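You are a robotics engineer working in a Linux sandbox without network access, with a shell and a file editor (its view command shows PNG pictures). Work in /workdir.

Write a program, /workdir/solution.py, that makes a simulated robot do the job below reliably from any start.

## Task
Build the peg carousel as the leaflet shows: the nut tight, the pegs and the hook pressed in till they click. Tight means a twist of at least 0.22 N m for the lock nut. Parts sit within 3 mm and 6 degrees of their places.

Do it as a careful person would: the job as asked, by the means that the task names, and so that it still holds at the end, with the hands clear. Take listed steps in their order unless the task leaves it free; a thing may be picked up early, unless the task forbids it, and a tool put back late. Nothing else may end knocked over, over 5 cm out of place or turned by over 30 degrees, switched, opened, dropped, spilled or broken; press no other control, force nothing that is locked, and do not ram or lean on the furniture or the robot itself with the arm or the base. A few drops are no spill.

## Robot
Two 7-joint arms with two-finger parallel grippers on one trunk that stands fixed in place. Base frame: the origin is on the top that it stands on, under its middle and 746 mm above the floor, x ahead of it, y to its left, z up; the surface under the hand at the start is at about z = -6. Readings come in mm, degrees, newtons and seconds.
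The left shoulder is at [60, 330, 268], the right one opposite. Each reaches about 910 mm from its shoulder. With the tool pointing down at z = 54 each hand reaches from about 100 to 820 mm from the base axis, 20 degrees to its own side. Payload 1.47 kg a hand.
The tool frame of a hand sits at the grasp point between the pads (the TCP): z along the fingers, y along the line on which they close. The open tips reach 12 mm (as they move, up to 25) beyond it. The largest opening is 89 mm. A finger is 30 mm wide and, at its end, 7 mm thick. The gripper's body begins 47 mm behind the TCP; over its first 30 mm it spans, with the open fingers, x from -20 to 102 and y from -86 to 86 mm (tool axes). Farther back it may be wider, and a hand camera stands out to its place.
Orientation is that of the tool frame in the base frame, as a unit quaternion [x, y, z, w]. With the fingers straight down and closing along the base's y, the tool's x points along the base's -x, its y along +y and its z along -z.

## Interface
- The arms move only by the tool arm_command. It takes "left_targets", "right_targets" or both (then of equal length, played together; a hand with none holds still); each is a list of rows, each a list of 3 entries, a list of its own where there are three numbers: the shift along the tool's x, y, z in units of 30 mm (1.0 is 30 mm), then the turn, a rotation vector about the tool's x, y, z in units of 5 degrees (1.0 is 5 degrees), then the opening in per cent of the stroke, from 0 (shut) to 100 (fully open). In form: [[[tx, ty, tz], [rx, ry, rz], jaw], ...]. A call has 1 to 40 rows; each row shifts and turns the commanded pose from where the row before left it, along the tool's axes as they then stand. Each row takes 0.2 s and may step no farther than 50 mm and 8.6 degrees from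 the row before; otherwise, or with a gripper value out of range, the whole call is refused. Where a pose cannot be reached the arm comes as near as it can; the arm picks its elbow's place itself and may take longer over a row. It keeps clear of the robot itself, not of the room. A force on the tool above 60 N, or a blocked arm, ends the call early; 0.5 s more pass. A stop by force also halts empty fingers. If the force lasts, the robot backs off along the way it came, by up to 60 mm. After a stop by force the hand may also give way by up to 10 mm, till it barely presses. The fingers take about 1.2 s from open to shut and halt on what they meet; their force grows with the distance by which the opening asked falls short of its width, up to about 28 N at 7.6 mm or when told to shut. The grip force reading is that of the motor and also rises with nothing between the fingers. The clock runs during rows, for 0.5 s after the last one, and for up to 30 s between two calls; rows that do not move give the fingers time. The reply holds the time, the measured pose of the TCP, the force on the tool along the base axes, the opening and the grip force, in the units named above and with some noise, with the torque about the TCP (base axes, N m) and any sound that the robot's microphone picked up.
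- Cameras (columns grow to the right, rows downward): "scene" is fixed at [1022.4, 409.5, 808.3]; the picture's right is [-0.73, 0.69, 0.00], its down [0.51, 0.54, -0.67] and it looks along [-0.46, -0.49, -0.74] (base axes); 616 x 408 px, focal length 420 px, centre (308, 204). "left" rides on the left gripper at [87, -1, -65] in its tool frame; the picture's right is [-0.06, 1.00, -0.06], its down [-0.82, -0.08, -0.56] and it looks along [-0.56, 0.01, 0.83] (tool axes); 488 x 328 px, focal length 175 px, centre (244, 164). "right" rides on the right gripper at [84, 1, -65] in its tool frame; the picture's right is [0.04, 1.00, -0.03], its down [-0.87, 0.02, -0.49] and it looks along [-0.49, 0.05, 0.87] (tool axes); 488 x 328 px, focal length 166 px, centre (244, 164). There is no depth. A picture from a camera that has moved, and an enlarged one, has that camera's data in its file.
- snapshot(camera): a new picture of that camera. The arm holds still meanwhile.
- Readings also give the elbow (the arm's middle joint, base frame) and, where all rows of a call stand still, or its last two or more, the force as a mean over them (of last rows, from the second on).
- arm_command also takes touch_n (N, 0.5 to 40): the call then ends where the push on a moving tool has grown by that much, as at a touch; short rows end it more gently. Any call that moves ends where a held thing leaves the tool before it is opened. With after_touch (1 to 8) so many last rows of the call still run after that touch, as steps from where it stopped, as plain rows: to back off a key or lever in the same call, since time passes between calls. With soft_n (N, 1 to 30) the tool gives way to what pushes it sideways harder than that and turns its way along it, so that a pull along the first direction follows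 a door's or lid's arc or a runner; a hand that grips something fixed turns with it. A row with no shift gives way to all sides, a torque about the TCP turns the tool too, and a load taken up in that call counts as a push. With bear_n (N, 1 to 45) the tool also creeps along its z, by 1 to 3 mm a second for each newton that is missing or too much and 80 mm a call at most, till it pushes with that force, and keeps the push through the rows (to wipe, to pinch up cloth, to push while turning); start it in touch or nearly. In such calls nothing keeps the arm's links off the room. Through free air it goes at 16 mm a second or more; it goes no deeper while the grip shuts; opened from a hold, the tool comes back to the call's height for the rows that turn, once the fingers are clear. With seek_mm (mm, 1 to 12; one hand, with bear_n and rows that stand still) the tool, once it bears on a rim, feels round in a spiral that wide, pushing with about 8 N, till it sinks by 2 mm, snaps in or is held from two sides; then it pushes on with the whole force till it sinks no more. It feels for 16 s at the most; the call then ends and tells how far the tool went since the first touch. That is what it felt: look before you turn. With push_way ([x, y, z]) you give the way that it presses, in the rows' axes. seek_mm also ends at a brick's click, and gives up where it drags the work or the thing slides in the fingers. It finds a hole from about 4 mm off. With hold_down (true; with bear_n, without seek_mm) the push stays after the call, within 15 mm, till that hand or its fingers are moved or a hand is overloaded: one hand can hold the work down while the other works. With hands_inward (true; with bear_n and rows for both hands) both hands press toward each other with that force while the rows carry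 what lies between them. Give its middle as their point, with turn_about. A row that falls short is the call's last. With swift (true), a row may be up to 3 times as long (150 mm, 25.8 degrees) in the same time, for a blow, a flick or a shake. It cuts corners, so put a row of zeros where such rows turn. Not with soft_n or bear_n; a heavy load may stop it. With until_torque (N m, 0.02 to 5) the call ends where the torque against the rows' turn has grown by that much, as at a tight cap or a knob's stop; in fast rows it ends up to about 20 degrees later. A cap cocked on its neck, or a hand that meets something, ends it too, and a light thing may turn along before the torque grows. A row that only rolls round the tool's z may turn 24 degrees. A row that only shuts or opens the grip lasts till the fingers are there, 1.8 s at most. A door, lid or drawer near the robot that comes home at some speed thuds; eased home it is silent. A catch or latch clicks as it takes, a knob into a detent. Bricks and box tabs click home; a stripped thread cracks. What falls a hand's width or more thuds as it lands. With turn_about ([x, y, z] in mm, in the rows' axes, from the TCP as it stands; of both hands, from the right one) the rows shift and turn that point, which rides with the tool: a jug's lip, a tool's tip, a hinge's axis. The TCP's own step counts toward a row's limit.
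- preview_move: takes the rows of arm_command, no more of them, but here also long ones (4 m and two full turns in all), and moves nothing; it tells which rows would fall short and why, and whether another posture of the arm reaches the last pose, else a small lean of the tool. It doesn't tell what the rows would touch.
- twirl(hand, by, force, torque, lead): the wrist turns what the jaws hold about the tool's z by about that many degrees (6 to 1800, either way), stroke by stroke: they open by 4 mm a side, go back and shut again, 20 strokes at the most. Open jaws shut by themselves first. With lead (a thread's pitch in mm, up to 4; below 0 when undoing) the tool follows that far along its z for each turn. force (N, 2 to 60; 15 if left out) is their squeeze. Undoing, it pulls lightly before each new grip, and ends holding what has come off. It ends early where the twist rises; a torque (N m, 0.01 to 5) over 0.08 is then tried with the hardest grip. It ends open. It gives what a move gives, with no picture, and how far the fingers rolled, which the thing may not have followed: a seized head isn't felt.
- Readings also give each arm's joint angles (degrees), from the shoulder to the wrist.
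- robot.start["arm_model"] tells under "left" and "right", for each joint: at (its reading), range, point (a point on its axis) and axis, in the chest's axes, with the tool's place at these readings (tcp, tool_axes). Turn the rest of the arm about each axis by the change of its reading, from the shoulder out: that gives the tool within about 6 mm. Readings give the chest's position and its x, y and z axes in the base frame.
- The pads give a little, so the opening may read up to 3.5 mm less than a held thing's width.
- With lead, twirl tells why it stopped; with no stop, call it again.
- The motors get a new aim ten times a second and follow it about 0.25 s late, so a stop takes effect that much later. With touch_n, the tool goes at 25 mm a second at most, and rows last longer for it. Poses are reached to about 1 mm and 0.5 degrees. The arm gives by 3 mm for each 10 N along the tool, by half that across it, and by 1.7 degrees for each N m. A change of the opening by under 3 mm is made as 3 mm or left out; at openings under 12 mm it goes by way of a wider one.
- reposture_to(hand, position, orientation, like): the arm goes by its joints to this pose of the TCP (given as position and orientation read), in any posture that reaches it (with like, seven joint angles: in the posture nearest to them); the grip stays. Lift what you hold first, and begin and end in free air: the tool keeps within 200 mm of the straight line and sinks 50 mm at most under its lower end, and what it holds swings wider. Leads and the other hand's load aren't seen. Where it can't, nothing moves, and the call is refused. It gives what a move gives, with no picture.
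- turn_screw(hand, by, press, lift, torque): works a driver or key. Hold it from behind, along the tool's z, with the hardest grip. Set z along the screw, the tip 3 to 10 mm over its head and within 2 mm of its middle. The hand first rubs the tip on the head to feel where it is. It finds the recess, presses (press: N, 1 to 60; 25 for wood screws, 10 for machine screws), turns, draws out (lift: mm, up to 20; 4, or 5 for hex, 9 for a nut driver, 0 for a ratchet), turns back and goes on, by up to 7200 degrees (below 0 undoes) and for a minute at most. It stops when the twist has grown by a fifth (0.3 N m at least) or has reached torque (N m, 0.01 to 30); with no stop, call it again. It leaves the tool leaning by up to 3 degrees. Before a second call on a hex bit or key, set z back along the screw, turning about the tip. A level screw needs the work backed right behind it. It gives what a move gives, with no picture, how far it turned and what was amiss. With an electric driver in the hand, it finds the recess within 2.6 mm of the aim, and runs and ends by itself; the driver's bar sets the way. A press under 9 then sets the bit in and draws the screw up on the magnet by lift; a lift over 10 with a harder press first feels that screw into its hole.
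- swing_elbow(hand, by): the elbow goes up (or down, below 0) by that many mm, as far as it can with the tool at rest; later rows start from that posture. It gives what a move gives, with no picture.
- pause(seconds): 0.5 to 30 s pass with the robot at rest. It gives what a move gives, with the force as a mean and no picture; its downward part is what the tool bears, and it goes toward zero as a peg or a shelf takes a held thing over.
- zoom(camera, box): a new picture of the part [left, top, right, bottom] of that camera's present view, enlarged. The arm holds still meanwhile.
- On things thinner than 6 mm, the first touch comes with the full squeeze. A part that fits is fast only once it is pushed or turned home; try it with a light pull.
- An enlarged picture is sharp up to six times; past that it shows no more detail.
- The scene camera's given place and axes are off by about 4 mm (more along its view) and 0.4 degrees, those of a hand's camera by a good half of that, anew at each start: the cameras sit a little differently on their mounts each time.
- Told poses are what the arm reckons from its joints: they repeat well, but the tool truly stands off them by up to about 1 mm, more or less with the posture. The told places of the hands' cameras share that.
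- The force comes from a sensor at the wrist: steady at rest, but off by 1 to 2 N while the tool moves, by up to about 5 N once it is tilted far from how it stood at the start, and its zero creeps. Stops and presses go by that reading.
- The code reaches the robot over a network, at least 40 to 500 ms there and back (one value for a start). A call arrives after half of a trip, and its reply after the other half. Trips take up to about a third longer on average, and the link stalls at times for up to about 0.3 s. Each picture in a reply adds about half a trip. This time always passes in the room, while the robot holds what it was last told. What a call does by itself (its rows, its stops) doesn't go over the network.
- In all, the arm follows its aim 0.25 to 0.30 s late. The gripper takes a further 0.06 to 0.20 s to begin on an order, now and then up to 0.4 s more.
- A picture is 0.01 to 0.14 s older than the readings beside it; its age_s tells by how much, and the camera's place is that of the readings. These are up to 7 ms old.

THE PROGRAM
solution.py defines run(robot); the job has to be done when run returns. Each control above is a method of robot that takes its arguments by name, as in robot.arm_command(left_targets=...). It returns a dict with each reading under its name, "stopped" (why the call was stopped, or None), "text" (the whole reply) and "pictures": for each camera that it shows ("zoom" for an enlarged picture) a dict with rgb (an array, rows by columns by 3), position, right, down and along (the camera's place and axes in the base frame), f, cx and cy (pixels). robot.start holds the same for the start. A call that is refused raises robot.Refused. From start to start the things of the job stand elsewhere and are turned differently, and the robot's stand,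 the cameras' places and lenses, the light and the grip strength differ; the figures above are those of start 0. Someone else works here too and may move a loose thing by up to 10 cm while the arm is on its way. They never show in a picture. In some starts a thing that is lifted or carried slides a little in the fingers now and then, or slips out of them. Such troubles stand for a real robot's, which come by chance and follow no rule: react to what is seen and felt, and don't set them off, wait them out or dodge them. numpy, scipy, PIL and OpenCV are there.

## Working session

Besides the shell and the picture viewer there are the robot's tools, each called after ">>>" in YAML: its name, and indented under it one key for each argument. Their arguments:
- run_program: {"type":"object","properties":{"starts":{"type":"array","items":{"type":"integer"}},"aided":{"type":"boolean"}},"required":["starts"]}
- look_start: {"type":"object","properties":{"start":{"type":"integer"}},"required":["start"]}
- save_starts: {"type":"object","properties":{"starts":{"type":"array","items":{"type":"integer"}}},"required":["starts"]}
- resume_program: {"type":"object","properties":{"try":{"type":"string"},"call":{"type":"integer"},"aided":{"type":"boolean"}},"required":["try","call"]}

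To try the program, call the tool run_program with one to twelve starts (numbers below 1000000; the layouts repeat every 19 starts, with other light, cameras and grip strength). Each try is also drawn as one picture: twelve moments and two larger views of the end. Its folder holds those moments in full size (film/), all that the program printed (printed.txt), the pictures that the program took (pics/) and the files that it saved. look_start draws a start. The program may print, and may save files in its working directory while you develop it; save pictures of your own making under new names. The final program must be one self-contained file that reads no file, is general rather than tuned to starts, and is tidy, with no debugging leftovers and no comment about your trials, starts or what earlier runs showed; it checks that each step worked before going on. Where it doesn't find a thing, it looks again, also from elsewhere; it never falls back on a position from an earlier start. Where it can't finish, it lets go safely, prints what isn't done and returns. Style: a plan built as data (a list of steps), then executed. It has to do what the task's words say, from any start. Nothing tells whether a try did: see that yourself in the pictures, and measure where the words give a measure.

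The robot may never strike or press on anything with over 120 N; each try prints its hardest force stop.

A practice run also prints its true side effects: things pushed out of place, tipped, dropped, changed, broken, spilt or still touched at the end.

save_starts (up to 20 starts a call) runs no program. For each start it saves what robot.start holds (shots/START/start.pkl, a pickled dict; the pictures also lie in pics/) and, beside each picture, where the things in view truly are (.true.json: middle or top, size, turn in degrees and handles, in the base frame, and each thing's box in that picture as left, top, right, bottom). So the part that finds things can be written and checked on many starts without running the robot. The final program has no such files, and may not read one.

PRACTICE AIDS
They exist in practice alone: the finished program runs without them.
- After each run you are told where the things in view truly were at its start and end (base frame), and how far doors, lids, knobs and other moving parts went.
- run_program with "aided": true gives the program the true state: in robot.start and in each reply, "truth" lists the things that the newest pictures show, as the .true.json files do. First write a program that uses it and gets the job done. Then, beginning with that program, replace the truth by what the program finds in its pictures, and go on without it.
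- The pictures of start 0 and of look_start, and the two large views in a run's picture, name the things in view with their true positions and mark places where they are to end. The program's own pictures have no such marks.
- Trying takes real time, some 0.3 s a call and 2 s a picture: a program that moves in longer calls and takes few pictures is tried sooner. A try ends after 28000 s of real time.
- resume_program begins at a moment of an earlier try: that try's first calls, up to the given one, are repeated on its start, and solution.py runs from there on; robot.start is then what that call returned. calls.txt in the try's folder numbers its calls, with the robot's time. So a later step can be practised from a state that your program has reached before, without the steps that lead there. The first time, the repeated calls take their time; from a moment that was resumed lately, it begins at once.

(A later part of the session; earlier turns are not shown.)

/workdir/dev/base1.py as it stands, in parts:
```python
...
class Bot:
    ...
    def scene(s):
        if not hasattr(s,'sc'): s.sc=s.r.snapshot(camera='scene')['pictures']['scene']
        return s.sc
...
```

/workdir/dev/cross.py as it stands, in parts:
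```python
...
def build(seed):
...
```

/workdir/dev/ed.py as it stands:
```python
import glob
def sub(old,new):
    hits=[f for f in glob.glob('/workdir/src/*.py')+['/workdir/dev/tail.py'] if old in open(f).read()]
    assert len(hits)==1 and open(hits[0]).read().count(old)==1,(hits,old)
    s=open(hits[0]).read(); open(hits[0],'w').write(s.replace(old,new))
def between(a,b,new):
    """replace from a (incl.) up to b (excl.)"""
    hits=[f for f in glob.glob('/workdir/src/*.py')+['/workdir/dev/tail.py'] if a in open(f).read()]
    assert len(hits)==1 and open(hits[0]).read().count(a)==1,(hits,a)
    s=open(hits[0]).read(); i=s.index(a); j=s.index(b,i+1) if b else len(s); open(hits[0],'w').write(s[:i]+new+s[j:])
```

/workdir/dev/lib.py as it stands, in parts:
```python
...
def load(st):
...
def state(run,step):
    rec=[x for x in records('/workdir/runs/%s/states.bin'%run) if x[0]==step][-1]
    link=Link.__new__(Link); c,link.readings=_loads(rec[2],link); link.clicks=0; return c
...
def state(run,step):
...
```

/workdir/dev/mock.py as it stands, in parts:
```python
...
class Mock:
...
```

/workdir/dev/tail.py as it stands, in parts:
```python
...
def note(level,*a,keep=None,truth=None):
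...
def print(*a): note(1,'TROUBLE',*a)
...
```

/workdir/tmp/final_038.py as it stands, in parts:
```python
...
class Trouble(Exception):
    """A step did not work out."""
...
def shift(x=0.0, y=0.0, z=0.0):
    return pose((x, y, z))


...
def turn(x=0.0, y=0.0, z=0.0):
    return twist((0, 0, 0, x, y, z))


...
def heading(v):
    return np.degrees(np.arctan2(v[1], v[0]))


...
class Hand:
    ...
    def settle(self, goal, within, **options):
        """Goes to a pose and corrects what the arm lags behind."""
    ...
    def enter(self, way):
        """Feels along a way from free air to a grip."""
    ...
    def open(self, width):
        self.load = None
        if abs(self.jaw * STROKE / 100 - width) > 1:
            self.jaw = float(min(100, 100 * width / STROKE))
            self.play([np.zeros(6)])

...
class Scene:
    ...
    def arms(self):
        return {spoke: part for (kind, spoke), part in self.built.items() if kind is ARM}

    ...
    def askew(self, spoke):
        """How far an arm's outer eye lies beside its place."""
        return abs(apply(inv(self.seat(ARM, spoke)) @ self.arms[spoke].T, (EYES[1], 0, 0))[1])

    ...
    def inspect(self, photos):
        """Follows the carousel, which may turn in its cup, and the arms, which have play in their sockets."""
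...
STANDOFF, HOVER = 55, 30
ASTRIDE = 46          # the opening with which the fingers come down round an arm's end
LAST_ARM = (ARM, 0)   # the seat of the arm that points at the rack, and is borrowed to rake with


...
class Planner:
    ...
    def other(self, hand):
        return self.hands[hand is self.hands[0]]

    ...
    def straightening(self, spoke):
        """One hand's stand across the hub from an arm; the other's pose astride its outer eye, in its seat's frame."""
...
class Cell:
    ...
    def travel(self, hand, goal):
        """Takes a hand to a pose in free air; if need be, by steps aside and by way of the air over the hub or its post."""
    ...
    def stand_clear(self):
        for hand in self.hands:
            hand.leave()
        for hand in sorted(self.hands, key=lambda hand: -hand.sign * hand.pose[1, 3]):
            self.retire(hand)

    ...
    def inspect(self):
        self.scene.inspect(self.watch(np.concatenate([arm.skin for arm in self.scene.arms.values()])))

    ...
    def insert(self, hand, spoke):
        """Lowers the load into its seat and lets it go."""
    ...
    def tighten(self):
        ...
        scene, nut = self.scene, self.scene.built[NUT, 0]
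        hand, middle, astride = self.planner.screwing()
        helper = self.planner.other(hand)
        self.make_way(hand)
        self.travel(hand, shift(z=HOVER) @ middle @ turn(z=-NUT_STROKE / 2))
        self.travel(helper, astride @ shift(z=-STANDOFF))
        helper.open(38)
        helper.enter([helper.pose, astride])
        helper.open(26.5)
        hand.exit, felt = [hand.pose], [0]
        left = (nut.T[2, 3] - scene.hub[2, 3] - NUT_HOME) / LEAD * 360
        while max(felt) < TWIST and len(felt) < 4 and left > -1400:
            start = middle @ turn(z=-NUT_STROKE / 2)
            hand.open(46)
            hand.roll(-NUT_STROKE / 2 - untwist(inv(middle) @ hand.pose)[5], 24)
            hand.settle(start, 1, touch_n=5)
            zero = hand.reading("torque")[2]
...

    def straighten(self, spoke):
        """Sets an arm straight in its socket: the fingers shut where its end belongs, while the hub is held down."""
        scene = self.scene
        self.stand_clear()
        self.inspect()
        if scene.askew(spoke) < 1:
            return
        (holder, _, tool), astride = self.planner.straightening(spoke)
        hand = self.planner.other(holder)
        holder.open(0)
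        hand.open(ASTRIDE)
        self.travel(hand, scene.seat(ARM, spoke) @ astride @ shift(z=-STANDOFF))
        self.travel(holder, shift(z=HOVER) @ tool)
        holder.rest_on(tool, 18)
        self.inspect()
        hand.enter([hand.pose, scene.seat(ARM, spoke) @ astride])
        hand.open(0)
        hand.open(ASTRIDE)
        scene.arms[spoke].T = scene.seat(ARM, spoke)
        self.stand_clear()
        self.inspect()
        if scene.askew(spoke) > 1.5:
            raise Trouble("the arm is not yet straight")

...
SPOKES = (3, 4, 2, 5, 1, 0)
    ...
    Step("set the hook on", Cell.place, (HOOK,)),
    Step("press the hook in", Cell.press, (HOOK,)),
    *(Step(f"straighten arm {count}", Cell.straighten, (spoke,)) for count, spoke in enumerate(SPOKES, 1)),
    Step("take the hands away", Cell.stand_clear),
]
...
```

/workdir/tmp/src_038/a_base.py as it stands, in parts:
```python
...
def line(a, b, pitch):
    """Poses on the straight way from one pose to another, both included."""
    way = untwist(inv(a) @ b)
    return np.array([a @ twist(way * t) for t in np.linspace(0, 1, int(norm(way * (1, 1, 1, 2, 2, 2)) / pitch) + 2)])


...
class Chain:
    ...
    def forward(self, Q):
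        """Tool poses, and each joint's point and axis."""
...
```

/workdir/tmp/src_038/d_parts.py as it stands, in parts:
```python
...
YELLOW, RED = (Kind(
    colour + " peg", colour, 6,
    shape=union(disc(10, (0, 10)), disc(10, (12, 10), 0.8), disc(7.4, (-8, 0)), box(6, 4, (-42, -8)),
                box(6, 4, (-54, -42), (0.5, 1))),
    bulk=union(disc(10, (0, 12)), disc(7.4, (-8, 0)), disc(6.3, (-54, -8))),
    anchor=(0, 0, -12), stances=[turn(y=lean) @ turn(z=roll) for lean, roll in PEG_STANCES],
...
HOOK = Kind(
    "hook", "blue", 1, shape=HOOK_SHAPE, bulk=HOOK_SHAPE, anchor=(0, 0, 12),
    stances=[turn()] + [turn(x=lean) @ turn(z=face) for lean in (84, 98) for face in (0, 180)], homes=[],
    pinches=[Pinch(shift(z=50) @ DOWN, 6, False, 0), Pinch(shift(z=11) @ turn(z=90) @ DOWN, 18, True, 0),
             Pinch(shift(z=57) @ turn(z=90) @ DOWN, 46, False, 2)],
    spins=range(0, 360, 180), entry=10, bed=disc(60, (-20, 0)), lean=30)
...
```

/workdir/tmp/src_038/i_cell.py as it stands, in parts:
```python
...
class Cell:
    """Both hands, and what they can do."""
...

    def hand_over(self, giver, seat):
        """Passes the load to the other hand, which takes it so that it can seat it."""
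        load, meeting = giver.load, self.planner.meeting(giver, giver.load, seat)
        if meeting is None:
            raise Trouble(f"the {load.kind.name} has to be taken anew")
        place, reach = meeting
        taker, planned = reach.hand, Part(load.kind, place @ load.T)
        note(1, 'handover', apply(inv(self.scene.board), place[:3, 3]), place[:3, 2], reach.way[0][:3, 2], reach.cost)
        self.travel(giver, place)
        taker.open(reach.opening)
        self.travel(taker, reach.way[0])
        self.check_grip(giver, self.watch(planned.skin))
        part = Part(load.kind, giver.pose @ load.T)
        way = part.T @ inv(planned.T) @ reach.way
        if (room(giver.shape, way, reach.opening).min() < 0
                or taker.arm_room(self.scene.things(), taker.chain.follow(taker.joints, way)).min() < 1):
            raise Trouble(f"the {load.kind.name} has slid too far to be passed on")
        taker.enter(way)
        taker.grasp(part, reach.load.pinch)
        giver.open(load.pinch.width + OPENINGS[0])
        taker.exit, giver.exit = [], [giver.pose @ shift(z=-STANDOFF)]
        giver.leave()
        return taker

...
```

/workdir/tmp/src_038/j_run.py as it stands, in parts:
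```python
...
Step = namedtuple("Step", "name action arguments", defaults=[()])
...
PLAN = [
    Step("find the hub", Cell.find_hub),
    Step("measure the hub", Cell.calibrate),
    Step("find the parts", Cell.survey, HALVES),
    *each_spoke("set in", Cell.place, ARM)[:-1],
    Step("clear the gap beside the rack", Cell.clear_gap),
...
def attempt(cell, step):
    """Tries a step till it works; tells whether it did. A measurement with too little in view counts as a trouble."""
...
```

```bash
cd /workdir && ls runs | awk -F_ '{print $1}' | sort | uniq -c | tr '\n' ' '; echo; ls runs/*/log.txt | wc -l; grep -n "handover" runs/031_start13[0-3]/log.txt | cut -c1-170 | head -20; sed -n 300,330p runs/031_start130/log.txt | cut -c1-200; cat dev/tail.py | head -70
```

```text
      1 002       1 003       1 005       1 006       1 007       1 008       1 009       1 010       1 011       2 012      12 013       1 014       6 015       1 016      12 017       1 018      12 019      12 020       3 024      12 025       1 026      10 027      10 028      10 029       5 030      10 031       6 032      10 033       6 034      10 036      10 037       1 038       1 039      10 040 
118
runs/031_start130/log.txt:240: 376  205   handover [-160.0 -90.0 70.0] [0.42 0.91 -0.00] [-0.42 -0.91 -0.00] 0.59
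runs/031_start130/log.txt:437: 898  357   handover [-160.0 -90.0 20.0] [0.78 -0.02 -0.63] [-0.16 0.76 -0.63] 0.88
runs/031_start130/log.txt:492: 980  398   handover [160.0 -90.0 20.0] [-0.48 -0.28 -0.83] [-0.48 0.82 -0.32] 0.88
runs/031_start130/log.txt:786:1357  569   handover [160.0 -90.0 70.0] [-0.42 -0.88 -0.23] [0.56 -0.06 -0.82] 0.88
runs/031_start130/log.txt:847:1452  616   handover [160.0 -90.0 70.0] [-0.46 -0.80 -0.38] [0.87 0.31 -0.38] 0.88
runs/031_start130/log.txt:1415:2361  975   handover [-160.0 0.00 70.0] [-0.20 -0.53 -0.82] [-0.74 0.63 -0.23] 2.20
runs/031_start131/log.txt:653:1622  531   handover [-160.0 -90.0 20.0] [-0.30 0.71 -0.64] [-0.30 -0.71 -0.64] 0.88
runs/031_start131/log.txt:874:1903  677   handover [160.0 -90.0 70.0] [-0.36 -0.90 -0.25] [0.57 -0.12 -0.81] 0.88
runs/031_start131/log.txt:1020:2091  761   handover [-160.0 -90.0 20.0] [-0.03 -0.61 -0.79] [-0.03 0.61 -0.79] 0.88
runs/031_start131/log.txt:1073:2167  800   handover [-160.0 -90.0 20.0] [-0.18 -0.71 -0.68] [-0.18 0.71 -0.68] 0.88
runs/031_start132/log.txt:692:1494  523   handover [160.0 -90.0 70.0] [0.00 -0.87 -0.50] [0.00 0.87 -0.50] 2.04
runs/031_start132/log.txt:819:1661  607   handover [160.0 -90.0 70.0] [0.15 -0.95 -0.27] [0.62 0.05 -0.79] 0.88
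runs/031_start132/log.txt:874:1739  648   handover [-160.0 -90.0 20.0] [-0.03 -0.61 -0.79] [-0.03 0.61 -0.79] 0.88
runs/031_start132/log.txt:930:1817  689   handover [-160.0 -0.00 70.0] [-0.24 0.61 -0.76] [-0.24 -0.61 -0.76] 0.88
runs/031_start132/log.txt:1484:2596 1038   handover [160.0 -90.0 20.0] [0.35 -0.61 -0.70] [-0.24 0.67 -0.70] 0.57
runs/031_start133/log.txt:253: 381  222   handover [-160.0 -90.0 20.0] [0.24 0.71 -0.66] [0.24 -0.71 -0.66] 0.09
runs/031_start133/log.txt:439: 909  362   handover [-160.0 -90.0 20.0] [0.44 -0.13 -0.89] [0.44 0.77 -0.47] 0.88
runs/031_start133/log.txt:517:1026  424   handover [160.0 0.00 70.0] [0.33 -0.03 -0.94] [-0.51 -0.74 -0.43] 0.88
runs/031_start133/log.txt:542:1074  446   handover [160.0 0.00 70.0] [0.66 0.60 -0.46] [-0.19 -0.11 -0.98] 0.88
runs/031_start133/log.txt:1471:2274 1007   handover [-160.0 -90.0 20.0] [0.43 -0.21 -0.88] [-0.11 0.95 -0.28] 0.57
 461  254       arm_co l 1  [583.4 -27.1 37.8] F [-0.20 -0.20 0.20] Tz 0.01 w 34.80 J [32, 44, 2, 83, -1, 51, -94]  
 463  255       arm_co l 1 {'touch_n': 14} [582.6 -27.3 41.9] F [-0.10 -0.20 -0.20] Tz 0.00 w 34.80 J [32, 43, 2, 84, -1, 51, -94]  
 471  256       arm_co l 2 {'touch_n': 7} [587.5 18.8 41.0] F [0.10 -0.10 -0.20] Tz 0.00 w 34.80 J [28, 40, 2, 91, -1, 48, -98]  
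 475  257       arm_co l 2 {'touch_n': 14} [587.9 17.1 108.9] F [0.20 -0.20 -0.10] Tz 0.01 w 34.80 J [27, 34, 3, 88, -1, 56, -98]  
 477  258       arm_co l 2  [587.6 17.6 156.0] F [-0.30 0.10 -0.30] Tz 0.01 w 34.80 J [27, 31, 3, 85, -1, 62, -98]  
 478  259       repost l 0  [467.0 -87.1 165.9] F [-0.20 -0.10 -0.40] Tz 0.00 w 34.80 J [44, 24, 2, 94, 0, 60, -79]  
 480  260       arm_co l 1 {'touch_n': 5} [467.9 -86.2 146.1] F [0.00 -0.20 0.00] Tz 0.02 w 34.80 J [43, 25, 2, 96, -1, 58, -79]  
 482  262     refit lock nut 0.83 197 [0.01 -0.38 -0.87 -0.27 0.98 0.16] #67
 482  262     hub 0.94 1243 [0.40 0.17 -0.00 0.00 0.00 0.10]
 482  262     refit arm 0.95 186 [-0.04 -0.01 -0.00 0.00 0.00 -0.09] #68
 482  262     refit arm 0.94 261 [-0.14 0.15 -0.00 -0.00 0.00 -0.37] #69
 482  262     refit arm 0.93 200 [0.06 -0.03 -0.00 0.00 0.00 0.03] #70
 482  262     refit arm 0.94 151 [0.00 -0.04 -0.00 -0.00 0.00 -0.65] #71
 482  262     refit arm 0.95 314 [0.06 0.03 -0.00 0.00 0.00 0.13] #72
 482  262     refit arm 0.92 83 [-0.06 0.00 -0.00 0.00 0.00 0.09] #73
 484  263       arm_co l 1 {'touch_n': 4} [466.8 -85.8 133.5] F [0.10 -0.30 -0.10] Tz 0.01 w 34.80 J [43, 27, 2, 96, 0, 57, -80]  
 485  264       arm_co l 1 {'touch_n': 4} [467.4 -86.5 133.6] F [-0.10 -0.10 0.00] Tz 0.01 w 34.80 J [43, 27, 2, 96, 0, 57, -80]  
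 486  265       arm_co l 1 {'touch_n': 4} [467.4 -86.4 132.2] F [-0.10 -0.20 -0.10] Tz 0.00 w 34.80 J [43, 27, 2, 95, 0, 58, -80]  
 488  266       arm_co l 1 {'touch_n': 4} [467.2 -86.6 133.4] F [-0.20 -0.10 -0.30] Tz 0.02 w 34.80 J [43, 27, 2, 96, 0, 57, -80]  
 491  267       arm_co l 1 {'touch_n': 4} [468.0 -86.7 117.1] F [0.00 0.00 -1.30] Tz 0.00 w 34.80 J [43, 28, 2, 96, 0, 56, -80] stopped in row 1 (left hand): the force on the tool changed by as much a
 491  267   lowered 3.54 [0.42 -0.10] [0.00 0.00 -1.30]
 495  268       arm_co l 5 {'bear_n': 9} [468.9 -87.0 113.1] F [-3.00 2.80 9.20] Tz 0.04 w 34.80 J [43, 29, 2, 96, 0, 55, -80]  
 495  268   sought -0.46 [1.46 -0.54]
 499  269       arm_co l 1  [468.7 -86.7 113.1] F [0.10 -0.20 0.00] Tz 0.01 w 44.00 J [43, 29, 2, 96, 0, 55, -80]  
 500  270       arm_co l 2 {'touch_n': 14} [467.0 -86.1 153.7] F [0.00 0.10 0.10] Tz 0.01 w 44.00 J [42, 25, 3, 94, 0, 60, -80]  
 501  271       arm_co l 1 {'touch_n': 14} [467.4 -86.8 160.5] F [-0.30 -0.40 0.10] Tz 0.01 w 44.00 J [42, 26, 3, 93, -1, 62, -79]  
 502  273     refit lock nut 0.92 283 [-1.19 -0.41 -0.26 -0.12 0.33 0.04] #74
 502  273     hub 0.86 1185 [0.02 -0.78 0.00 0.00 0.00 0.41]
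 502  273     refit arm 0.96 206 [0.05 0.31 -0.00 -0.00 0.00 -0.31] #75
 503  273     refit arm 0.96 250 [0.24 0.22 -0.00 -0.00 0.00 -0.30] #76
 503  273     refit arm 0.95 173 [-0.12 -0.01 -0.00 0.00 -0.00 -1.33] #77


# ---- development harness
import pickle, io, time, base64, zlib, traceback, builtins
_G=globals(); _S=dict(calls=0,t0=time.time(),cell=None,keeps=[],truth={},n=0)
_log=open('log.txt','w')
def _fmt(x):
    if isinstance(x,(float,np.floating)): return '%.2f'%x
    if isinstance(x,np.ndarray): return '['+' '.join('%.2f'%v if abs(v)<10 else '%.1f'%v for v in x.ravel())+']'
    return str(x)
class _P(pickle.Pickler):
    def persistent_id(s,o):
        if isinstance(o,Kind): return ('kind',KINDS.index(o))
        if isinstance(o,type) and _G.get(o.__name__) is o and o.__name__ not in ('Rotation','partial','product','islice'): return ('class',o.__name__)
        if isinstance(o,Link): return ('link',0)
        if isinstance(o,np.ndarray) and o.dtype==np.uint8 and o.ndim==3:
            if not s.pictures: return ('zeros',o.shape)
            return ('jpg',cv2.imencode('.jpg',o,[cv2.IMWRITE_JPEG_QUALITY,97,cv2.IMWRITE_JPEG_SAMPLING_FACTOR,cv2.IMWRITE_JPEG_SAMPLING_FACTOR_444])[1].tobytes())
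        if isinstance(o,dict) and o and set(o)<={'blue','red','white','yellow','pale'}: return ('empty',0)
class _U(pickle.Unpickler):
    def persistent_load(s,p):
        k,v=p
        return KINDS[v] if k=='kind' else _G[v] if k=='class' else s.link if k=='link' else np.zeros(v,np.uint8) if k=='zeros' else {} if k=='empty' else cv2.imdecode(np.frombuffer(v,np.uint8),1)
def _dumps(o,pictures=True):
    b=io.BytesIO(); p=_P(b); p.pictures=pictures; p.dump(o); return zlib.compress(b.getvalue(),1)
def _loads(b,link=None):
    u=_U(io.BytesIO(zlib.decompress(b))); u.link=link; return u.load()
def note(level,*a,keep=None,truth=None):
    if keep is not None:
        with open('keeps.bin','ab') as f: pickle.dump((a[0],_dumps(keep)),f)
        a+=('#%d'%_S['n'],); _S['n']+=1
    if truth is not None and _S['truth'] and truth.kind in (ARM,YELLOW,RED):
        c=apply(truth.T,(50,0,-3.5) if truth.kind is ARM else (0,0,-21))
        a+=('truth',min((np.array(t['centre'])-c for t in _S['truth']),key=norm))
    text=' '.join(map(_fmt,a))
    _log.write('%4d %4d %s%s\n'%(time.time()-_S['t0'],_S['calls'],'  '*level,text)); _log.flush()
    if level==0: builtins.print(text[:150])
def print(*a): note(1,'TROUBLE',*a)
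_call=Link.call
def _logged(self,name,**k):
    _S['calls']+=1
    r=_call(self,name,**k)
    if r.get('truth') and name=='zoom': _S['truth']=r['truth']
    if name!='zoom':
        h=k.get('hand') or ('left' if 'left_targets' in k else 'right')
        note(3,name[:6],h[0],len(k.get(h+'_targets',[])),{a:b for a,b in k.items() if a in('touch_n','bear_n','seek_mm','until_torque')} or '',np.array(r[h+'_position']),'F',np.array(r[h+'_contact_force']),'Tz',r[h+'_torque'][2],'w',r[h+'_gripper_width'],'J',np.int32(r[h+'_joint angles']).tolist(),(r['stopped'] or '')[:110],{a:b for a,b in r.items() if not a.startswith(('left','right','chest','stopped')) and a not in('text','pictures','truth','time')} or '')
    return r
Link.call=_logged
_attempt=attempt
def attempt(cell,step):
    i=PLAN.index(step)
    if i<_S.get('first',0): return True
    with open('states.bin','ab') as f: pickle.dump((i,_S['calls'],_dumps((cell,{k:v for k,v in cell.link.readings.items() if k!='pictures'}),False)),f)
    if i>=STOP: return True
    note(1,'==== STEP',i,step.name,'t',cell.link.readings['time'])
    try: ok=_attempt(cell,step)
    except Exception: ok=False; note(1,traceback.format_exc()); builtins.print(i,traceback.format_exc()[-150:])
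    if not ok: note(0,'FAILED',i)
    return ok or (i>12 and not STRICT)
_run=run; _Cell=Cell
def run(robot):
    if RESUME:
        _S['first'],_S['calls'],b=pickle.loads(base64.b64decode(RESUME))
        cell=_loads(b,Link(robot))[0]
        Cell.__init__=lambda self,robot: self.__dict__.update(cell.__dict__)
    try: _run(robot)
    except Exception: note(1,traceback.format_exc()); builtins.print(traceback.format_exc()[-700:])
    builtins.print('end',int(time.time()-_S['t0']),'s',_S['calls'],'calls')
```

```bash
cd /workdir && cat dev/mock.py | cut -c1-220; sed -n 105,171p src/b_shapes.py
```

```text
"""kinematic mock: perception always agrees, no contacts"""
import lib
from lib import *
class Mock:
    class Refused(Exception): pass
    def __init__(s,c): s.c=c; s.n=0; c.link.robot=s
    def out(s,**k): s.n+=1; return dict(s.c.link.readings,**{'stopped':None,'heard':None,**k})
    def hand(s,side): return s.c.hands[side=='right']
    def set(s,h,T,Q=None):
        if Q is None:
            Q=h.chain.follow(h.joints,[T])[0]
        s.c.link.readings.update({h.side+'_position':T[:3,3],h.side+'_orientation':Rotation.from_matrix(T[:3,:3]).as_quat(),h.side+'_joint angles':np.degrees(Q)})
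    def arm_command(s,left_targets=None,right_targets=None,**k):
        h=s.c.hands[left_targets is None]; T=read_pose(s.c.link.readings,h.side); rows=left_targets or right_targets
        assert len(rows)<=40
        for t,r,j in rows: T=T@twist(np.r_[np.array(t)*30,np.array(r)*5]); assert 0<=j<=100
        s.set(h,T); w=h.side+'_gripper_width'
        if j>0: s.c.link.readings[w]=j*.888
        elif not h.load: s.c.link.readings[w]=getattr(h,'want',0)
        return s.out(heard='snap' if k.get('touch_n',0)>20 else None)
    def reposture_to(s,hand,position,orientation,like):
        s.set(s.hand(hand),pose(position,Rotation.from_quat(orientation).as_matrix()),np.radians(like)); return s.out()
    def pause(s,**k): return s.out()
_g=Hand.grasp
def grasp(self,part,pinch,*a): self.want=pinch.width; _g(self,part,pinch,*a); self.want=0
Hand.grasp=grasp
Hand.photograph=lambda self,*a,**k: self.view(self.pose)
Scene.refit=lambda self,part,*a,**k: part.T
Scene.inspect=lambda *a: None
Cell.survey=lambda *a: None
_r=Cell.rake
def rake(self,part,hand,reach,top,way):
    _p=Cell.put_down; Cell.put_down=lambda *a: None
    try: _r(self,part,hand,reach,top,way); lib.print("TOP") if top else 0
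    finally: Cell.put_down=_p
    d=(way[4]-way[3])[:3,3]; part.T=pose(d*(1-5/norm(d)))@part.T
Cell.rake=rake
def tighten(self): self.planner.screwing(); self.scene.built[NUT,0].T=self.scene.hub@shift(z=NUT_HOME); self.stand_clear()
PLAN[:]=[Step(p.name,tighten) if p.action is Cell.tighten else p for p in PLAN]
def latest(st,step=3):
    rs=[r for r in sorted(glob.glob('/workdir/runs/*_start*/states.bin')) if int(r.split('_start')[1].split('/')[0])%19==st and any(x[0]==step for x in records(r))]
    return rs[-1].split('/')[-2] if rs else None
if __name__=='__main__':
  for a in sys.argv[1:] or map(str,range(19)):
    run=a if '_' in a else latest(int(a))
    if not run: continue
    c=state(run,3) if '_' in a else fresh(int(a)); m=Mock(c); c.expected=20
    if a=='6': q=max((q for q in c.scene.loose if q.kind is RED and not q.racked),key=lambda q:q.middle[1]); q.T=c.scene.board@shift(242,-42,-50)@turn(z=202)@turn(y=87)
    out=[]; t0=time.time(); lib.print=lambda t: out.append(t.replace('set in ','').replace('the ','').replace(' peg',''))
    if os.environ.get('V'): lib.VERBOSE=1; lib.print=print
    for step in PLAN[3:]:
        b=lib._dumps((c,c.link.readings),False)
        try: ok=attempt(c,step)
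        except KeyError: continue
        if not ok:
            kind=step.arguments[0] if step.arguments else None; c0=lib._loads(b,c.link)[0]
            out.append('FAIL '+str([apply(inv(c.scene.board),q.middle).round().tolist() for q in c0.scene.loose if q.kind is kind])); open('/workdir/tmp/fail%s_%d.bin'%(a,PLAN.index(step)),'wb').write(b)
            if sum('FAIL' in o for o in out)>2: break
    print(run,'%.0fs'%(time.time()-t0),m.n,' | '.join(dict.fromkeys(out)),flush=True)


def both_sides(shape):
    return union(shape, shape.at(turn(z=180)))


NOTHING = box(0, 0, 0)[:0]

# The jig, in the board's frame: origin on the hub's top, x toward the peg rack, y toward the robot.
MAT_TOP, TABLE_TOP, TABLE_EDGE, STUD_TOP = -60.0, -72.0, -192.0, 32.5
SOCKET_RADIUS, SOCKET_HALF = 24.0, 5.3
GROUND = union(box(900, 900, (-200, TABLE_TOP)), box(330, 135, (-200, MAT_TOP)))
BEYOND = union(box((585, 999), 999, 999), box((-999, -720), 999, 999))   # the room past the table's ends
JIG = union(
    ring(89, 95, (MAT_TOP, 0), 20), disc(40, (MAT_TOP, -8)), disc(36, (-8, 0)),
    disc(8, (0, 7.5)), disc(4, (0, 20)), disc(3, (0, STUD_TOP)),
    box((-308, -284), 120, (MAT_TOP, -42)), box((-208, -198), 120, (MAT_TOP, -42)),
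    box((174, 322), (-54, 124), (-8, 0)), box((174, 180), (-54, 124), (MAT_TOP, 0)),
    box((316, 322), (-54, 124), (MAT_TOP, 0)), disc(3, (MAT_TOP, -48)).at(shift(272, -112)))

# The arm, as balls of radius LIMB: from a joint, so far along one joint's axis and so far outward along another's.
LIMB = 50
LIMBS = np.array([(1, 2, far, 1, out) for far, out in ((0, -82), (45, -82), (92, -80), (100, -35),
                                                       (130, 0), (190, 0), (260, -10))]
                 + [(3, 3, 0, 3, out) for out in (-15, 72)]
                 + [(5, 4, far, 3, out) for far, out in ((-265, 72), (-265, 0), (-200, 0), (-140, 0))]
                 + [(5, 4, far, 5, out) for far, out in ((-70, 35), (0, 35), (0, -10))] + [(6, 6, -115, 6, 0)])

# The gripper, in the tool's frame.
STROKE = 88.8
PALM = union(box((-21, 28), 51, (-100, -47)), box(37, 51, (-155, -100)), box((-56, -32), 17, (-120, -82)),
             box((74, 112), 18, (-100, -64)), box((28, 84), 18, (-124, -90)), box(40, (-40, 52), (-190, -155)),
             disc(50, (-300, -190)))
PALM_POINTS = np.r_[PALM[:5].skin(18), PALM[5:].skin(40)]


def tip(width):
    """How far the fingertips reach beyond the TCP at this opening."""
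    return np.sqrt(54.7 ** 2 - (35 - (88.9 - width) / 2) ** 2) - 30


def on_tiptoe(tilt, width):
    """The tool's pose when it leans about its closing line, with the lowest edge of the fingertips at the origin."""
    return DOWN @ turn(y=tilt) @ shift(16 * np.sign(tilt), 0, -tip(width))


def fingers(width):
    finger = union(box(16, (0, 6.5), (-40, 0)), box(9, (6.5, 13.5), (-40, -9)), box(14, (0, 18), (-60, -39)),
                   box(8, (18, 30), (-62, -46)), box(8, (30, 52 - 0.12 * width), (-72, -57)))
    return both_sides(finger.at(shift(0, width / 2, tip(width))))


@lru_cache(None)
def hand_points(width):
    """Points on the fingers and on the rest of the gripper."""
    ends = both_sides(box(16, (0, 6.5), (-4, 0)).at(shift(0, width / 2, tip(width))))
    return np.r_[fingers(width).skin(9), ends.skin(4)], PALM_POINTS


@lru_cache(None)
def hand_outposts(width):
    """A few of the gripper's points, for a quick first test."""
    finger = [(x, y, 0) for x in (-16, -5, 5, 16) for y in (0, 6.5)] + [(0, 45, -60)]
    finger += [(side * x, y, z) for side in (-1, 1) for x, y, z in ((9, 13.5, -9), (16, 3, -40), (14, 18, -42),
                                                                    (14, 9, -54), (14, 9, -60))]
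    finger = np.array(finger) + (0, width / 2, tip(width))
    return np.r_[finger, finger * (1, -1, 1), [(-21, 0, -47), (28, 0, -47), (-56, 0, -82), (112, 0, -64)]]
```

```bash
cd /workdir && cat dev/cross.py | cut -c1-240; cat src/g_scene.py | sed -n 1,60p; grep -n "^ARM\|^YELLOW\|^RED\|^NUT\|^HOOK\|^PEG\|^KINDS" -A3 src/d_parts.py | cut -c1-170 | head -50
```

```text
"""new layouts mixed from the parts of the 19 known ones, with jitter; usage: cross.py 'range(a,b)'"""
import stress,lib
from stress import *
D=pickle.load(open('/workdir/tmp/dist2.pkl','rb')); K={k.name:k for k in KINDS}
POOL={k:[T for _,ps in D.values() for n,T,r in ps if n==k and not r and not('peg' in n and apply(T,RED.middle)[2]>-45)] for k in K}
POOL['red peg']=POOL['yellow peg']=POOL['red peg']+POOL['yellow peg']
ALL=[r for r,ps in D.values() if len(ps)==20 and r[:3]>='029']
def build(seed):
    if seed>=1000: run=D[seed-1000][0]; c=prepared(run,3) if run[:3]>='027' else fresh(seed-1000); c.expected=len(c.scene.loose); return run,c
    rng=np.random.default_rng(seed); run=ALL[rng.integers(len(ALL))]; c=prepared(run,3); sc=c.scene; B=sc.board
    c2=prepared(ALL[rng.integers(len(ALL))],3)
    src=[Part(p.kind,B@inv(c2.scene.board)@p.T,racked=p.racked) for p in c2.scene.loose]
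    sc.loose=[p for p in src if p.racked]
    for p in sorted((p for p in src if not p.racked),key=lambda p:p.kind not in(NUT,HOOK)):
        while True:
            T=POOL[p.kind.name][rng.integers(len(POOL[p.kind.name]))]; m=apply(T,p.kind.middle)
            d0=sc.jig.distance(apply(B@T,p.kind.skin)).min()
            if not(p.kind is HOOK and T[2,2]>.9): T=pose(m+np.r_[rng.normal(0,7,2),0])@turn(z=rng.normal(0,14)+180*rng.integers(2))@pose(-m)@T
            q=Part(p.kind,B@T); d=sc.jig.distance(q.skin).min()
            if min(d0,0)-.3<d<max(d0,0)+1 and JIG.distance(apply(T,p.kind.skin)).min()>-1 and union(*sc.furniture,*[o.bulk for o in sc.loose]).distance(q.skin).min()>1: break
        sc.loose.append(q)
    c.expected=20
    return run,c
if __name__=='__main__':
    if os.environ.get('NOTOP'):
        _s=Planner.stroke; Planner.stroke=lambda s,h,l,p,top: None if top else _s(s,h,l,p,top)
    Cell.press=lambda *a: None
    PLAN[:]=[Step(p.name,Cell.press) if p.name.startswith('press') else p for p in PLAN]
    class Done(BaseException): pass
    _f=Cell.fetch
    def fetch(s,part,seat):
        if part.racked and seat is not None and s.planner.pick(part):
            s.scene.loose.remove(part); s.scene.built[step.arguments[0],(step.arguments+(0,))[1]]=Part(part.kind,seat,racked=True); raise Done
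        if seat is None: lib.print('GAP')
        return _f(s,part,seat)
    Cell.fetch=fetch
    for seed in eval(sys.argv[1]):
        run,c=build(seed); Mock(c); out=[]; t0=time.time()
        for step in PLAN[3:38]:
            b=lib._dumps((c,c.link.readings),False); cur=[]
            def pr(t):
                cur.append(t); out.append(t.replace('set in ','').replace('the ','').replace(' peg',''))
                if sum('get at' in o for o in cur)>3: raise StopIteration
            lib.print=pr
            try: ok=attempt(c,step)
            except StopIteration: ok=False
            except Done: ok=True
            if not ok:
                kind=step.arguments[0] if step.arguments else None
                out.append('FAIL@%d '%PLAN.index(step)+str([apply(inv(c.scene.board),q.middle).round().tolist() for q in c.scene.loose if q.kind is kind]))
                open('/workdir/tmp/failx%d.bin'%seed,'wb').write(b); break
        print(seed,run[9:],'%.0fs'%(time.time()-t0),' | '.join(o for o in dict.fromkeys(out) if 'anew' not in o),flush=True)


# ---------------------------------------------------------------- what is where

NUDGES = np.array([shift(x, y) @ turn(z=yaw) for x, y, yaw
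                   in sorted(lattice(range(-20, 21, 2), range(-20, 21, 2), range(-27, 28, 3)), key=norm)])


class Scene:
    """The board and the things round it, the loose parts, and the parts built in by (kind, spoke)."""

    def __init__(self, board, furniture):
        self.board = self.hub = board
        self.jig, self.furniture = union(GROUND, JIG).at(board), furniture
        self.loose, self.built = [], {}

    @property
    def solids(self):
        return union(self.jig, *self.furniture)

    @property
    def parts(self):
        return self.loose + list(self.built.values())

    @property
    def arms(self):
        return {spoke: part for (kind, spoke), part in self.built.items() if kind is ARM}

    @property
    def hub_corners(self):
        return apply(self.hub, lattice((-25, 25), (-25, 25), [0]))

    def things(self, *but):
        return union(self.solids, *(part.bulk for part in self.parts if part not in but))

    def seat(self, kind, spoke):
        """The pose in which a part is let go on the carousel."""
        if kind is ARM:
            return self.hub @ turn(z=60 * spoke) @ shift(SOCKET_RADIUS)
        if kind in (NUT, HOOK):
            return self.hub @ shift(z=THREAD_START if kind is NUT else HOOK_HOME)
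        return self.arms[spoke].T @ shift(EYES[kind is RED], 0, 8)

    def askew(self, spoke):
        """How far an arm's outer eye lies beside its place."""
        return abs(apply(inv(self.seat(ARM, spoke)) @ self.arms[spoke].T, (EYES[1], 0, 0))[1])

    def refit(self, part, photos, **options):
        """A part's pose in these photos, or None if they show that it is not near where it was."""
        kind, others = part.kind, self.things(part)
        photos = [photo.behind(others) for photo in photos]
        fits = [locate(Part(kind, part.T @ turn(z=spin)), photos, **options)
                for spin in (range(0, 180, 30) if kind in (YELLOW, RED) else [0])]
        T, met = max(fits, key=lambda fit: fit[1].mean())
        note(2, 'refit', kind.name, met.mean(), len(met), untwist(inv(part.T) @ T), keep=(kind, part.T, T, photos))
        if len(met) < 30:
            return part.T
        if kind.is_round:
            T = T @ turn(z=heading((inv(T) @ part.T)[:, 0]))
        return T if met.mean() > kind.proof - 0.1 else None
62:ARM = Kind(
63-    "arm", "blue", 6,
64-    shape=union(box((-6, 37), 6, (0, 8)), box((57, 83), 6, (0, 8)), box(5, 5, (-15, 0)),
65-                *(ring(7.5, 12.4, (0, 8), 12).at(shift(x)) for x in EYES)),
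--
77:NUT = Kind(
78-    "lock nut", "pale", 1,
79-    shape=union(disc(26.5, (0, 3.5)), disc(17.7, (0, 13))), bulk=union(disc(26.5, (0, 3.5)), disc(18, (0, 13))),
80-    anchor=(0, 0, 5), stances=[turn(), turn(x=180), turn(x=138)], homes=[],
--
83:PEG_STANCES = ((76, 10), (76, 80), (94, 10), (94, 80), (45, 45), (0, 0))
84:YELLOW, RED = (Kind(
85-    colour + " peg", colour, 6,
86-    shape=union(disc(10, (0, 10)), disc(10, (12, 10), 0.8), disc(7.4, (-8, 0)), box(6, 4, (-42, -8)),
87-                box(6, 4, (-54, -42), (0.5, 1))),
--
94:HOOK_SHAPE = union(disc(9, (0, 22.5)), wire(3, [(0, 22), (0, 29)] + [(20.5 * np.cos(a), 57 + 20.5 * np.sin(a))
95-                                                                    for a in np.radians(np.linspace(212, -12, 11))]))
96:HOOK = Kind(
97-    "hook", "blue", 1, shape=HOOK_SHAPE, bulk=HOOK_SHAPE, anchor=(0, 0, 12),
98-    stances=[turn()] + [turn(x=lean) @ turn(z=face) for lean in (84, 98) for face in (0, 180)], homes=[],
99-    pinches=[Pinch(shift(z=50) @ DOWN, 6, False, 0), Pinch(shift(z=11) @ turn(z=90) @ DOWN, 18, True, 0),
--
102:KINDS = (ARM, NUT, YELLOW, RED, HOOK)
103-
104-
105-def pad_places(kind, pinch):
```

```bash
cd /workdir && echo "runs with printed/log:"; for d in runs/0{17,19,20,25,27,28,29,31,33,36,37,40}_*; do f=$d/log.txt; [ -f $f ] || f=$d/printed.txt; echo "$(grep -c 'slipped out' $f)"; done | sort -n | uniq -c; grep -h "cannot get at" runs/0{25,27,28,29,31,33,36,37,40}_*/{log,printed}.txt -l 2>/dev/null; grep -n -B6 "slipped out" runs/025_start74/log.txt | cut -c1-150
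```

```text
runs with printed/log:
    101 0
     22 1
      5 2
runs/025_start74/log.txt
runs/033_start151/printed.txt
runs/036_start36/log.txt
runs/040_start172/printed.txt
671-1365  518       arm_co l 1 {'touch_n': 5} [465.9 179.5 94.4] F [-0.10 -0.40 0.40] Tz 0.01 w 36.00 J [25, 5, -5, 135, 1, 39, 1]  
672-1365  519       arm_co l 1 {'touch_n': 5} [465.4 180.2 94.2] F [0.10 -0.60 0.20] Tz 0.01 w 36.50 J [25, 5, -5, 135, 0, 39, 1]  
673-1367  520       arm_co l 1  [464.5 179.6 94.3] F [0.00 -0.90 0.30] Tz 0.00 w 19.20 J [25, 5, -5, 135, 0, 39, 2]  
674-1371  521       arm_co l 2 {'touch_n': 14} [465.5 180.1 164.8] F [0.00 -0.70 0.00] Tz 0.01 w 19.20 J [25, -2, -5, 130, 0, 51, 3]  
675-1373  522       repost l 0  [456.3 21.1 192.6] F [-0.20 -0.70 0.20] Tz 0.00 w 0.00 J [33, 8, 4, 112, -1, 59, 3] stopped (left hand): the held thin
676-1373  522   
677:1373  522   TROUBLE set in yellow peg 5: the yellow peg slipped out of the fingers
```

```bash
cd /workdir && export OMP_NUM_THREADS=1 OPENBLAS_NUM_THREADS=1 && cat > dev/expo.py <<'E'
"""path length of loads over the bowl, by phase (mock)"""
import cross,lib
from cross import *
from collections import Counter
L=Counter(); O=Counter(); E=Counter(); N=Counter(); phase=['other']
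for name in ('put_down','hand_over','insert','take'):
    def wrapf(f,name=name):
        def g(*a,**k):
            phase.append(name); N[name]+=1
            try: return f(*a,**k)
            finally: phase.pop()
        return g
    setattr(Cell,name,wrapf(getattr(Cell,name)))
_set=Mock.set
def set_(s,h,T,Q=None):
    if h.load:
        tools=line(h.pose,T,10) if Q is None else h.chain.forward(np.linspace(h.joints,Q,30))[0]
        p=(inv(s.c.scene.board)@tools@np.r_[h.load.middle,1])[:,:3]; d=norm(np.diff(p,axis=0),axis=1)
        L[phase[-1]]+=d.sum(); O[phase[-1]]+=d[norm(p[1:,:2],axis=1)<92].sum()*(h.load.kind in(RED,YELLOW,HOOK)); E[phase[-1]]+=d[p[1:,1]<-160].sum()
    _set(s,h,T,Q)
Mock.set=set_
Cell.press=lambda *a: None
PLAN[:]=[Step(p.name,Cell.press) if p.name.startswith('press') else p for p in PLAN]
for seed in eval(sys.argv[1]):
    run,c=build(seed); Mock(c); out=[]; t0=time.time()
    lib.print=lambda t: out.append(t.replace('set in ','').replace('the ','').replace(' peg',''))
    for step in PLAN[3:38]:
        if step.arguments[:1]==(HOOK,) and not any(p.kind is HOOK for p in c.scene.loose): break
        if not attempt(c,step): out.append('FAIL'); break
    print(seed,'%.0fs'%(time.time()-t0),sum('anew' in o for o in out),' | '.join(o for o in dict.fromkeys(out) if 'anew' not in o),flush=True)
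for k in L: print(k,N[k],'path',int(L[k]),'over bowl',int(O[k]),'past edge',int(E[k]))
E
timeout 570 python dev/expo.py '[1000,1001,1002,1003,1007,1010]' 2>&1 | tail -12
```

```text
1000 53s 1 
1001 85s 4 yellow 6: a red lay in way of yellow
1002 65s 3 red 6: a hook lay in way of red
1003 61s 1 red 6: a hook lay in way of red
1007 36s 0 
1010 55s 2 yellow 6: a hook lay in way of yellow
take 134 path 9767 over bowl 0 past edge 139
insert 119 path 41465 over bowl 8999 past edge 0
hand_over 37 path 9180 over bowl 835 past edge 479
put_down 15 path 7293 over bowl 1651 past edge 0
```

```bash
cd /workdir; sed -n 60,124p src/g_scene.py; for r in 036_start20 036_start22 036_start34 036_start37; do echo == $r; grep -h "calibrated" runs/$r/log.txt | cut -c1-70; grep -h " straighten[ e]" runs/$r/log.txt | grep -v STEP | cut -c1-120; done; cat dev/build.py
```

```text
        return T if met.mean() > kind.proof - 0.1 else None

    def confirm(self, part, photos, **options):
        """Tells whether a loose part is near where it was, and follows it; if it is not, it is struck off."""
        if part.racked:
            options = {"slack": (2, 2, 0.05, 0.05, 0.05, 3), "pivot": pose(part.middle), "shape": part.kind.top}
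        T = self.refit(part, photos, **options)
        if T is None or (part.racked and norm(apply(T, part.kind.middle) - part.middle) > 5):
            self.loose.remove(part)
            return False
        part.T = T
        return True

    def spot_carousel(self, photos):
        """The hub's rough pose, by the colours at points on its top, off its top and on the arms."""
        def around(*spots):
            return np.concatenate([apply(turn(z=60 * k), spots) for k in range(6)])

        probes = [("white", around((27, 15.5, 0), (29.5, 11.5, 0), (29.5, -11.5, 0)), 1),
                  ("white", around((38, 22, 0), (27, 0, 0), (22, 2.5, 0), (22, -2.5, 0)), -1)]
        probes += [("blue", apply(inv(self.hub) @ arm.T, lattice((12, 25, 65, 78), (-3.5, 3.5), [8])), 0.7)
                   for arm in self.arms.values()]
        poses, others, score, most = self.hub @ NUDGES, self.things(*self.arms.values()), np.zeros(len(NUDGES)), 20
        for (colour, points, weight), photo in product(probes, photos):
            for point in points[photo.behind(others).sees(apply(self.hub, points))]:
                score += weight * sample(photo.score(colour), [photo.project(poses[:, :3] @ np.r_[point, 1])])[0]
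                most += max(weight, 0)
        return poses[score.argmax() if score.max() > score[0] + 0.15 * most else 0]

    def follow_board(self):
        """The hub has little play in its cup: where it has gone farther, the board has slid, with all on it."""
        drift = (self.hub - self.board)[:3, 3]
        if norm(drift) > 2.5:
            note(1, 'BOARD MOVED', drift)
            for part in self.loose:
                if GROUND[1:].at(self.board).distance(part.middle * (1, 1, 0) - (0, 0, 50)) < 0:
                    part.T = pose(drift) @ part.T
            self.board, self.jig = pose(drift) @ self.board, self.jig.at(pose(drift))

    def inspect(self, photos):
        """Follows the carousel, which may turn in its cup, and the arms, which have play in their sockets."""
        arms, before, self.hub = self.arms, self.hub, self.spot_carousel(photos)
        if len(arms) < ARM.count:
            things = union(self.jig, *(arm.bulk.at(self.hub @ inv(before)) for arm in arms.values()))
            T, met = fit_edges(socket_outline, [photo.layers("white") for photo in photos], self.hub,
                               [photo.behind(things) for photo in photos], (1, 1, 0.1, 0.01, 0.01, 4), (3, 2, 1, 0.7))
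        else:
            star = union(*(ARM.top.at(inv(before) @ arm.T) for arm in arms.values()))
            T, met = locate(Part(ARM, self.hub), [photo.behind(self.things(*arms.values())) for photo in photos],
                            (0.7, 0.7, 0.05, 0.01, 0.01, 2), (5, 3, 2), self.hub, star)
        note(2, 'hub', met.mean(), len(met), untwist(inv(self.hub) @ T))
        self.hub = T if met.mean() > 0.55 and len(met) > 30 else self.hub
        for part in self.built.values():
            part.T = self.hub @ inv(before) @ part.T
        for arm in arms.values():
            T = self.refit(arm, photos, slack=(0.7, 0.7, 0.05, 0.01, 0.01, 2), reaches=(5, 3, 2, 1), pivot=arm.T)
            arm.T = arm.T if T is None else T
        if len(arms) == ARM.count:
            tenons = apply(inv(self.hub), [arms[spoke].T[:3, 3] for spoke in range(6)])
            middle = tenons.mean(0) * (1, 1, 0)
            self.hub = self.hub @ pose(middle) @ turn(z=wrap(heading((tenons - middle).T), 60).mean())
        for (kind, spoke), part in self.built.items():
            if kind in (YELLOW, RED):
                part.T = self.seat(kind, spoke)
        self.follow_board()
== 036_start20
  39   23   calibrated [563.1 0.24 62.2 80.6 0.72 0.09 0.14 -0.13 1.66
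2919 1087   straighten 3 right 0.00 78.43 [1.02 0.79 0.06 5.37 0.16 1.62]
2961 1099   straightened 78.14 [0.81 0.70 0.21 0.80 0.29 1.03]
== 036_start22
  41   23   calibrated [498.9 -46.1 64.7 97.8 -0.33 -0.22 0.16 0.26 0.
2639  911   straighten 3 right 0.00 92.89 [1.32 0.18 1.37 4.60 1.69 3.59]
2673  922   straightened 92.79 [1.41 0.29 1.17 0.27 1.62 3.26]
2696  932   straighten 4 right 0.00 92.73 [1.18 0.40 1.81 0.23 1.73 3.19]
2730  943   straightened 92.40 [0.87 0.03 1.56 0.45 0.34 2.77]
2761  957   straighten 2 left 20.00 92.29 [1.14 0.10 2.05 0.80 0.40 2.42]
2808  968   straightened 92.28 [0.88 0.13 0.14 1.09 0.18 2.64]
2836  979   straighten 5 left 0.00 92.36 [0.61 0.13 0.19 0.82 0.40 2.50]
2880  990   straightened 92.53 [0.46 0.50 0.46 0.79 0.30 0.28]
== 036_start34
  38   23   calibrated [496.1 66.7 67.8 104.9 -0.16 -0.19 0.03 -1.13 0
2244  856   straighten 3 right 0.00 99.50 [2.44 1.83 1.90 5.45 1.25 1.28]
2274  866   straightened 99.51 [2.39 1.72 1.98 0.13 1.01 0.36]
2301  882   straighten 2 left 20.00 99.98 [2.43 1.56 2.36 0.35 1.58 0.08]
2353  896   straightened 100.04 [2.19 1.44 0.20 0.09 0.64 0.31]
2373  907   straighten 1 left 20.00 100.31 [1.85 2.03 0.24 0.27 0.94 0.47]
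2408  917   straightened 100.21 [2.01 0.52 0.05 0.04 0.62 0.47]
2431  927   straighten 0 left 0.00 100.54 [2.11 0.59 0.09 0.74 0.61 0.54]
2471  938   straightened 100.36 [0.41 0.32 0.15 0.19 0.29 0.31]
== 036_start37
  42   23   calibrated [538.7 -45.3 71.7 91.2 -0.10 0.12 0.38 -1.46 0.
2980  996   straighten 3 right 0.00 87.85 [2.46 1.50 3.73 5.94 3.25 0.28]
3019 1007   straightened 87.88 [2.17 1.87 3.63 0.06 3.03 0.30]
3047 1018   straighten 4 right 0.00 87.62 [2.22 1.71 4.39 0.33 3.17 0.75]
3098 1032   straightened 87.73 [2.41 2.02 3.73 0.08 0.52 0.35]
3125 1043   straighten 2 right 20.00 87.65 [1.84 2.47 3.88 0.80 1.00 0.25]
3165 1053   straightened 88.00 [1.89 1.71 0.19 0.03 0.55 0.06]
3200 1068   straighten 1 right 20.00 87.52 [1.85 1.50 0.48 0.10 1.10 0.21]
3247 1079   straightened 87.29 [1.84 0.26 0.45 0.07 0.55 0.62]
3275 1091   straighten 0 left 0.00 87.46 [1.60 0.04 0.31 0.09 0.55 0.33]
3317 1101   straightened 87.33 [0.53 0.18 0.33 0.15 0.64 0.37]
"""build.py [final] [stop=N] [resume=RUN:STEP] [extra=FILE]"""
import sys,glob,re,pickle,base64
A=dict(a.split('=') if '=' in a else (a,1) for a in sys.argv[1:])
s=''.join(open(f).read() for f in sorted(glob.glob('/workdir/src/*.py')))
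def records(f):
    with open(f,'rb') as h:
        while True:
            try: yield pickle.load(h)
            except EOFError: return
if 'final' in A: s=re.sub(r'\n *note\(.*','',s)
else:
    res=None
    if 'resume' in A:
        r,k=A['resume'].split(':'); rec=[x for x in records(glob.glob('/workdir/runs/%s/states.bin'%r)[0]) if x[0]==int(k)][-1]
        res=base64.b64encode(pickle.dumps(rec)); print('resume',r,'call',rec[1])
    s+='\nSTRICT=%s'%A.get('strict',0)+'\nSTOP=%s\nRESUME=%r\n'%(A.get('stop',999),res)+open('/workdir/dev/tail.py').read()
    if 'extra' in A: s+=open(A['extra']).read()
compile(s,'solution.py','exec'); open('/workdir/solution.py','w').write(s); print(len(s.splitlines()),'lines')
```

```bash
cd /workdir && export OMP_NUM_THREADS=1 OPENBLAS_NUM_THREADS=1 && python - <<'E'
import sys; sys.path.insert(0,'dev')
from ed import *
sub('''    def things(self, *but):
''','''    @property
    def turned(self):
        """How far the hub has turned in its cup."""
        return heading((inv(self.board) @ self.hub)[:, 0])

    def things(self, *but):
''')
sub('''    def follow_board(self):
''','''    def turn_carousel(self, angle):
        change = self.hub @ turn(z=angle) @ inv(self.hub)
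        self.hub = change @ self.hub
        for part in self.built.values():
            part.T = change @ part.T

    def follow_board(self):
''')
sub('''ASTRIDE = 46          # the opening with which the fingers come down round an arm's end
''','''ASTRIDE = 46          # the opening with which the fingers come down round an arm's end
CAGED = 26.5          # the one with which they hem it in, without a grip
''')
sub("helper.open(26.5)","helper.open(CAGED)")
sub('''    def straighten(self, spoke):
''','''    def turn_back(self, spoke):
        """Turns the carousel by an arm's end, till the hub stands in its cup as it did before the nut took it along."""
        scene, arm = self.scene, self.scene.arms[spoke]
        self.stand_clear()
        self.inspect()
        if abs(scene.turned) < 0.8:
            return
        (idle, _, _), astride = self.planner.straightening(spoke)
        hand = self.planner.other(idle)
        hand.open(ASTRIDE)
        self.travel(hand, arm.T @ astride @ shift(z=-STANDOFF))
        hand.enter([hand.pose, arm.T @ astride])
        hand.open(CAGED)
        note(1, 'turn back', scene.turned)
        scene.turn_carousel(-scene.turned)
        hand.settle(arm.T @ astride, 0.4, touch_n=5)
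        hand.exit = [hand.pose @ shift(z=-STANDOFF)]
        hand.open(ASTRIDE)
        self.stand_clear()
        self.inspect()
        note(1, 'turned back', scene.turned, np.array([scene.askew(k) for k in range(6)]))
        if abs(scene.turned) > 1.5:
            raise Trouble("the carousel is not yet turned back")

    def straighten(self, spoke):
''')
sub('''    Step("press the hook in", Cell.press, (HOOK,)),
''','''    Step("press the hook in", Cell.press, (HOOK,)),
    Step("turn the carousel back", Cell.turn_back, SPOKES[:1]),
''')
E
cat > tmp/tb.py <<'E'
import sys; sys.path.insert(0,'/workdir/dev')
import mock,lib
from mock import *
lib.VERBOSE=1
for run in ('036_start20','036_start22','036_start34','036_start37','036_start21','036_start33','036_start24','036_start36'):
    c=state(run,39); m=Mock(c); print(run, attempt(c,PLAN[39]), m.n)
E
python tmp/tb.py; python dev/build.py
```

```text
turn back -2.26
turned back -0.0 [0.65 0.43 0.14 5.78 0.07 0.73]
036_start20 True 9
turn back -5.0
turned back -0.0 [1.32 0.24 1.47 5.11 1.92 2.81]
036_start22 True 9
turn back -5.08
turned back -0.0 [2.14 1.8  2.34 5.58 1.23 0.21]
036_start34 True 9
turn back -3.37
turned back -0.0 [2.67 2.13 3.73 5.76 2.63 0.2 ]
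036_start37 True 9
turn back -3.82
turned back -0.0 [1.21 1.95 3.77 6.05 0.97 2.53]
036_start21 True 11
turn back -2.1
turned back -0.0 [1.12 1.1  4.74 3.92 1.32 1.5 ]
036_start33 True 9
turn back -6.36
turned back -0.0 [2.84 1.54 2.84 5.18 2.67 3.04]
036_start24 True 9
turn back -4.39
turned back -0.0 [1.81 2.57 4.17 5.42 1.95 0.1 ]
036_start36 True 9
2377 lines
```

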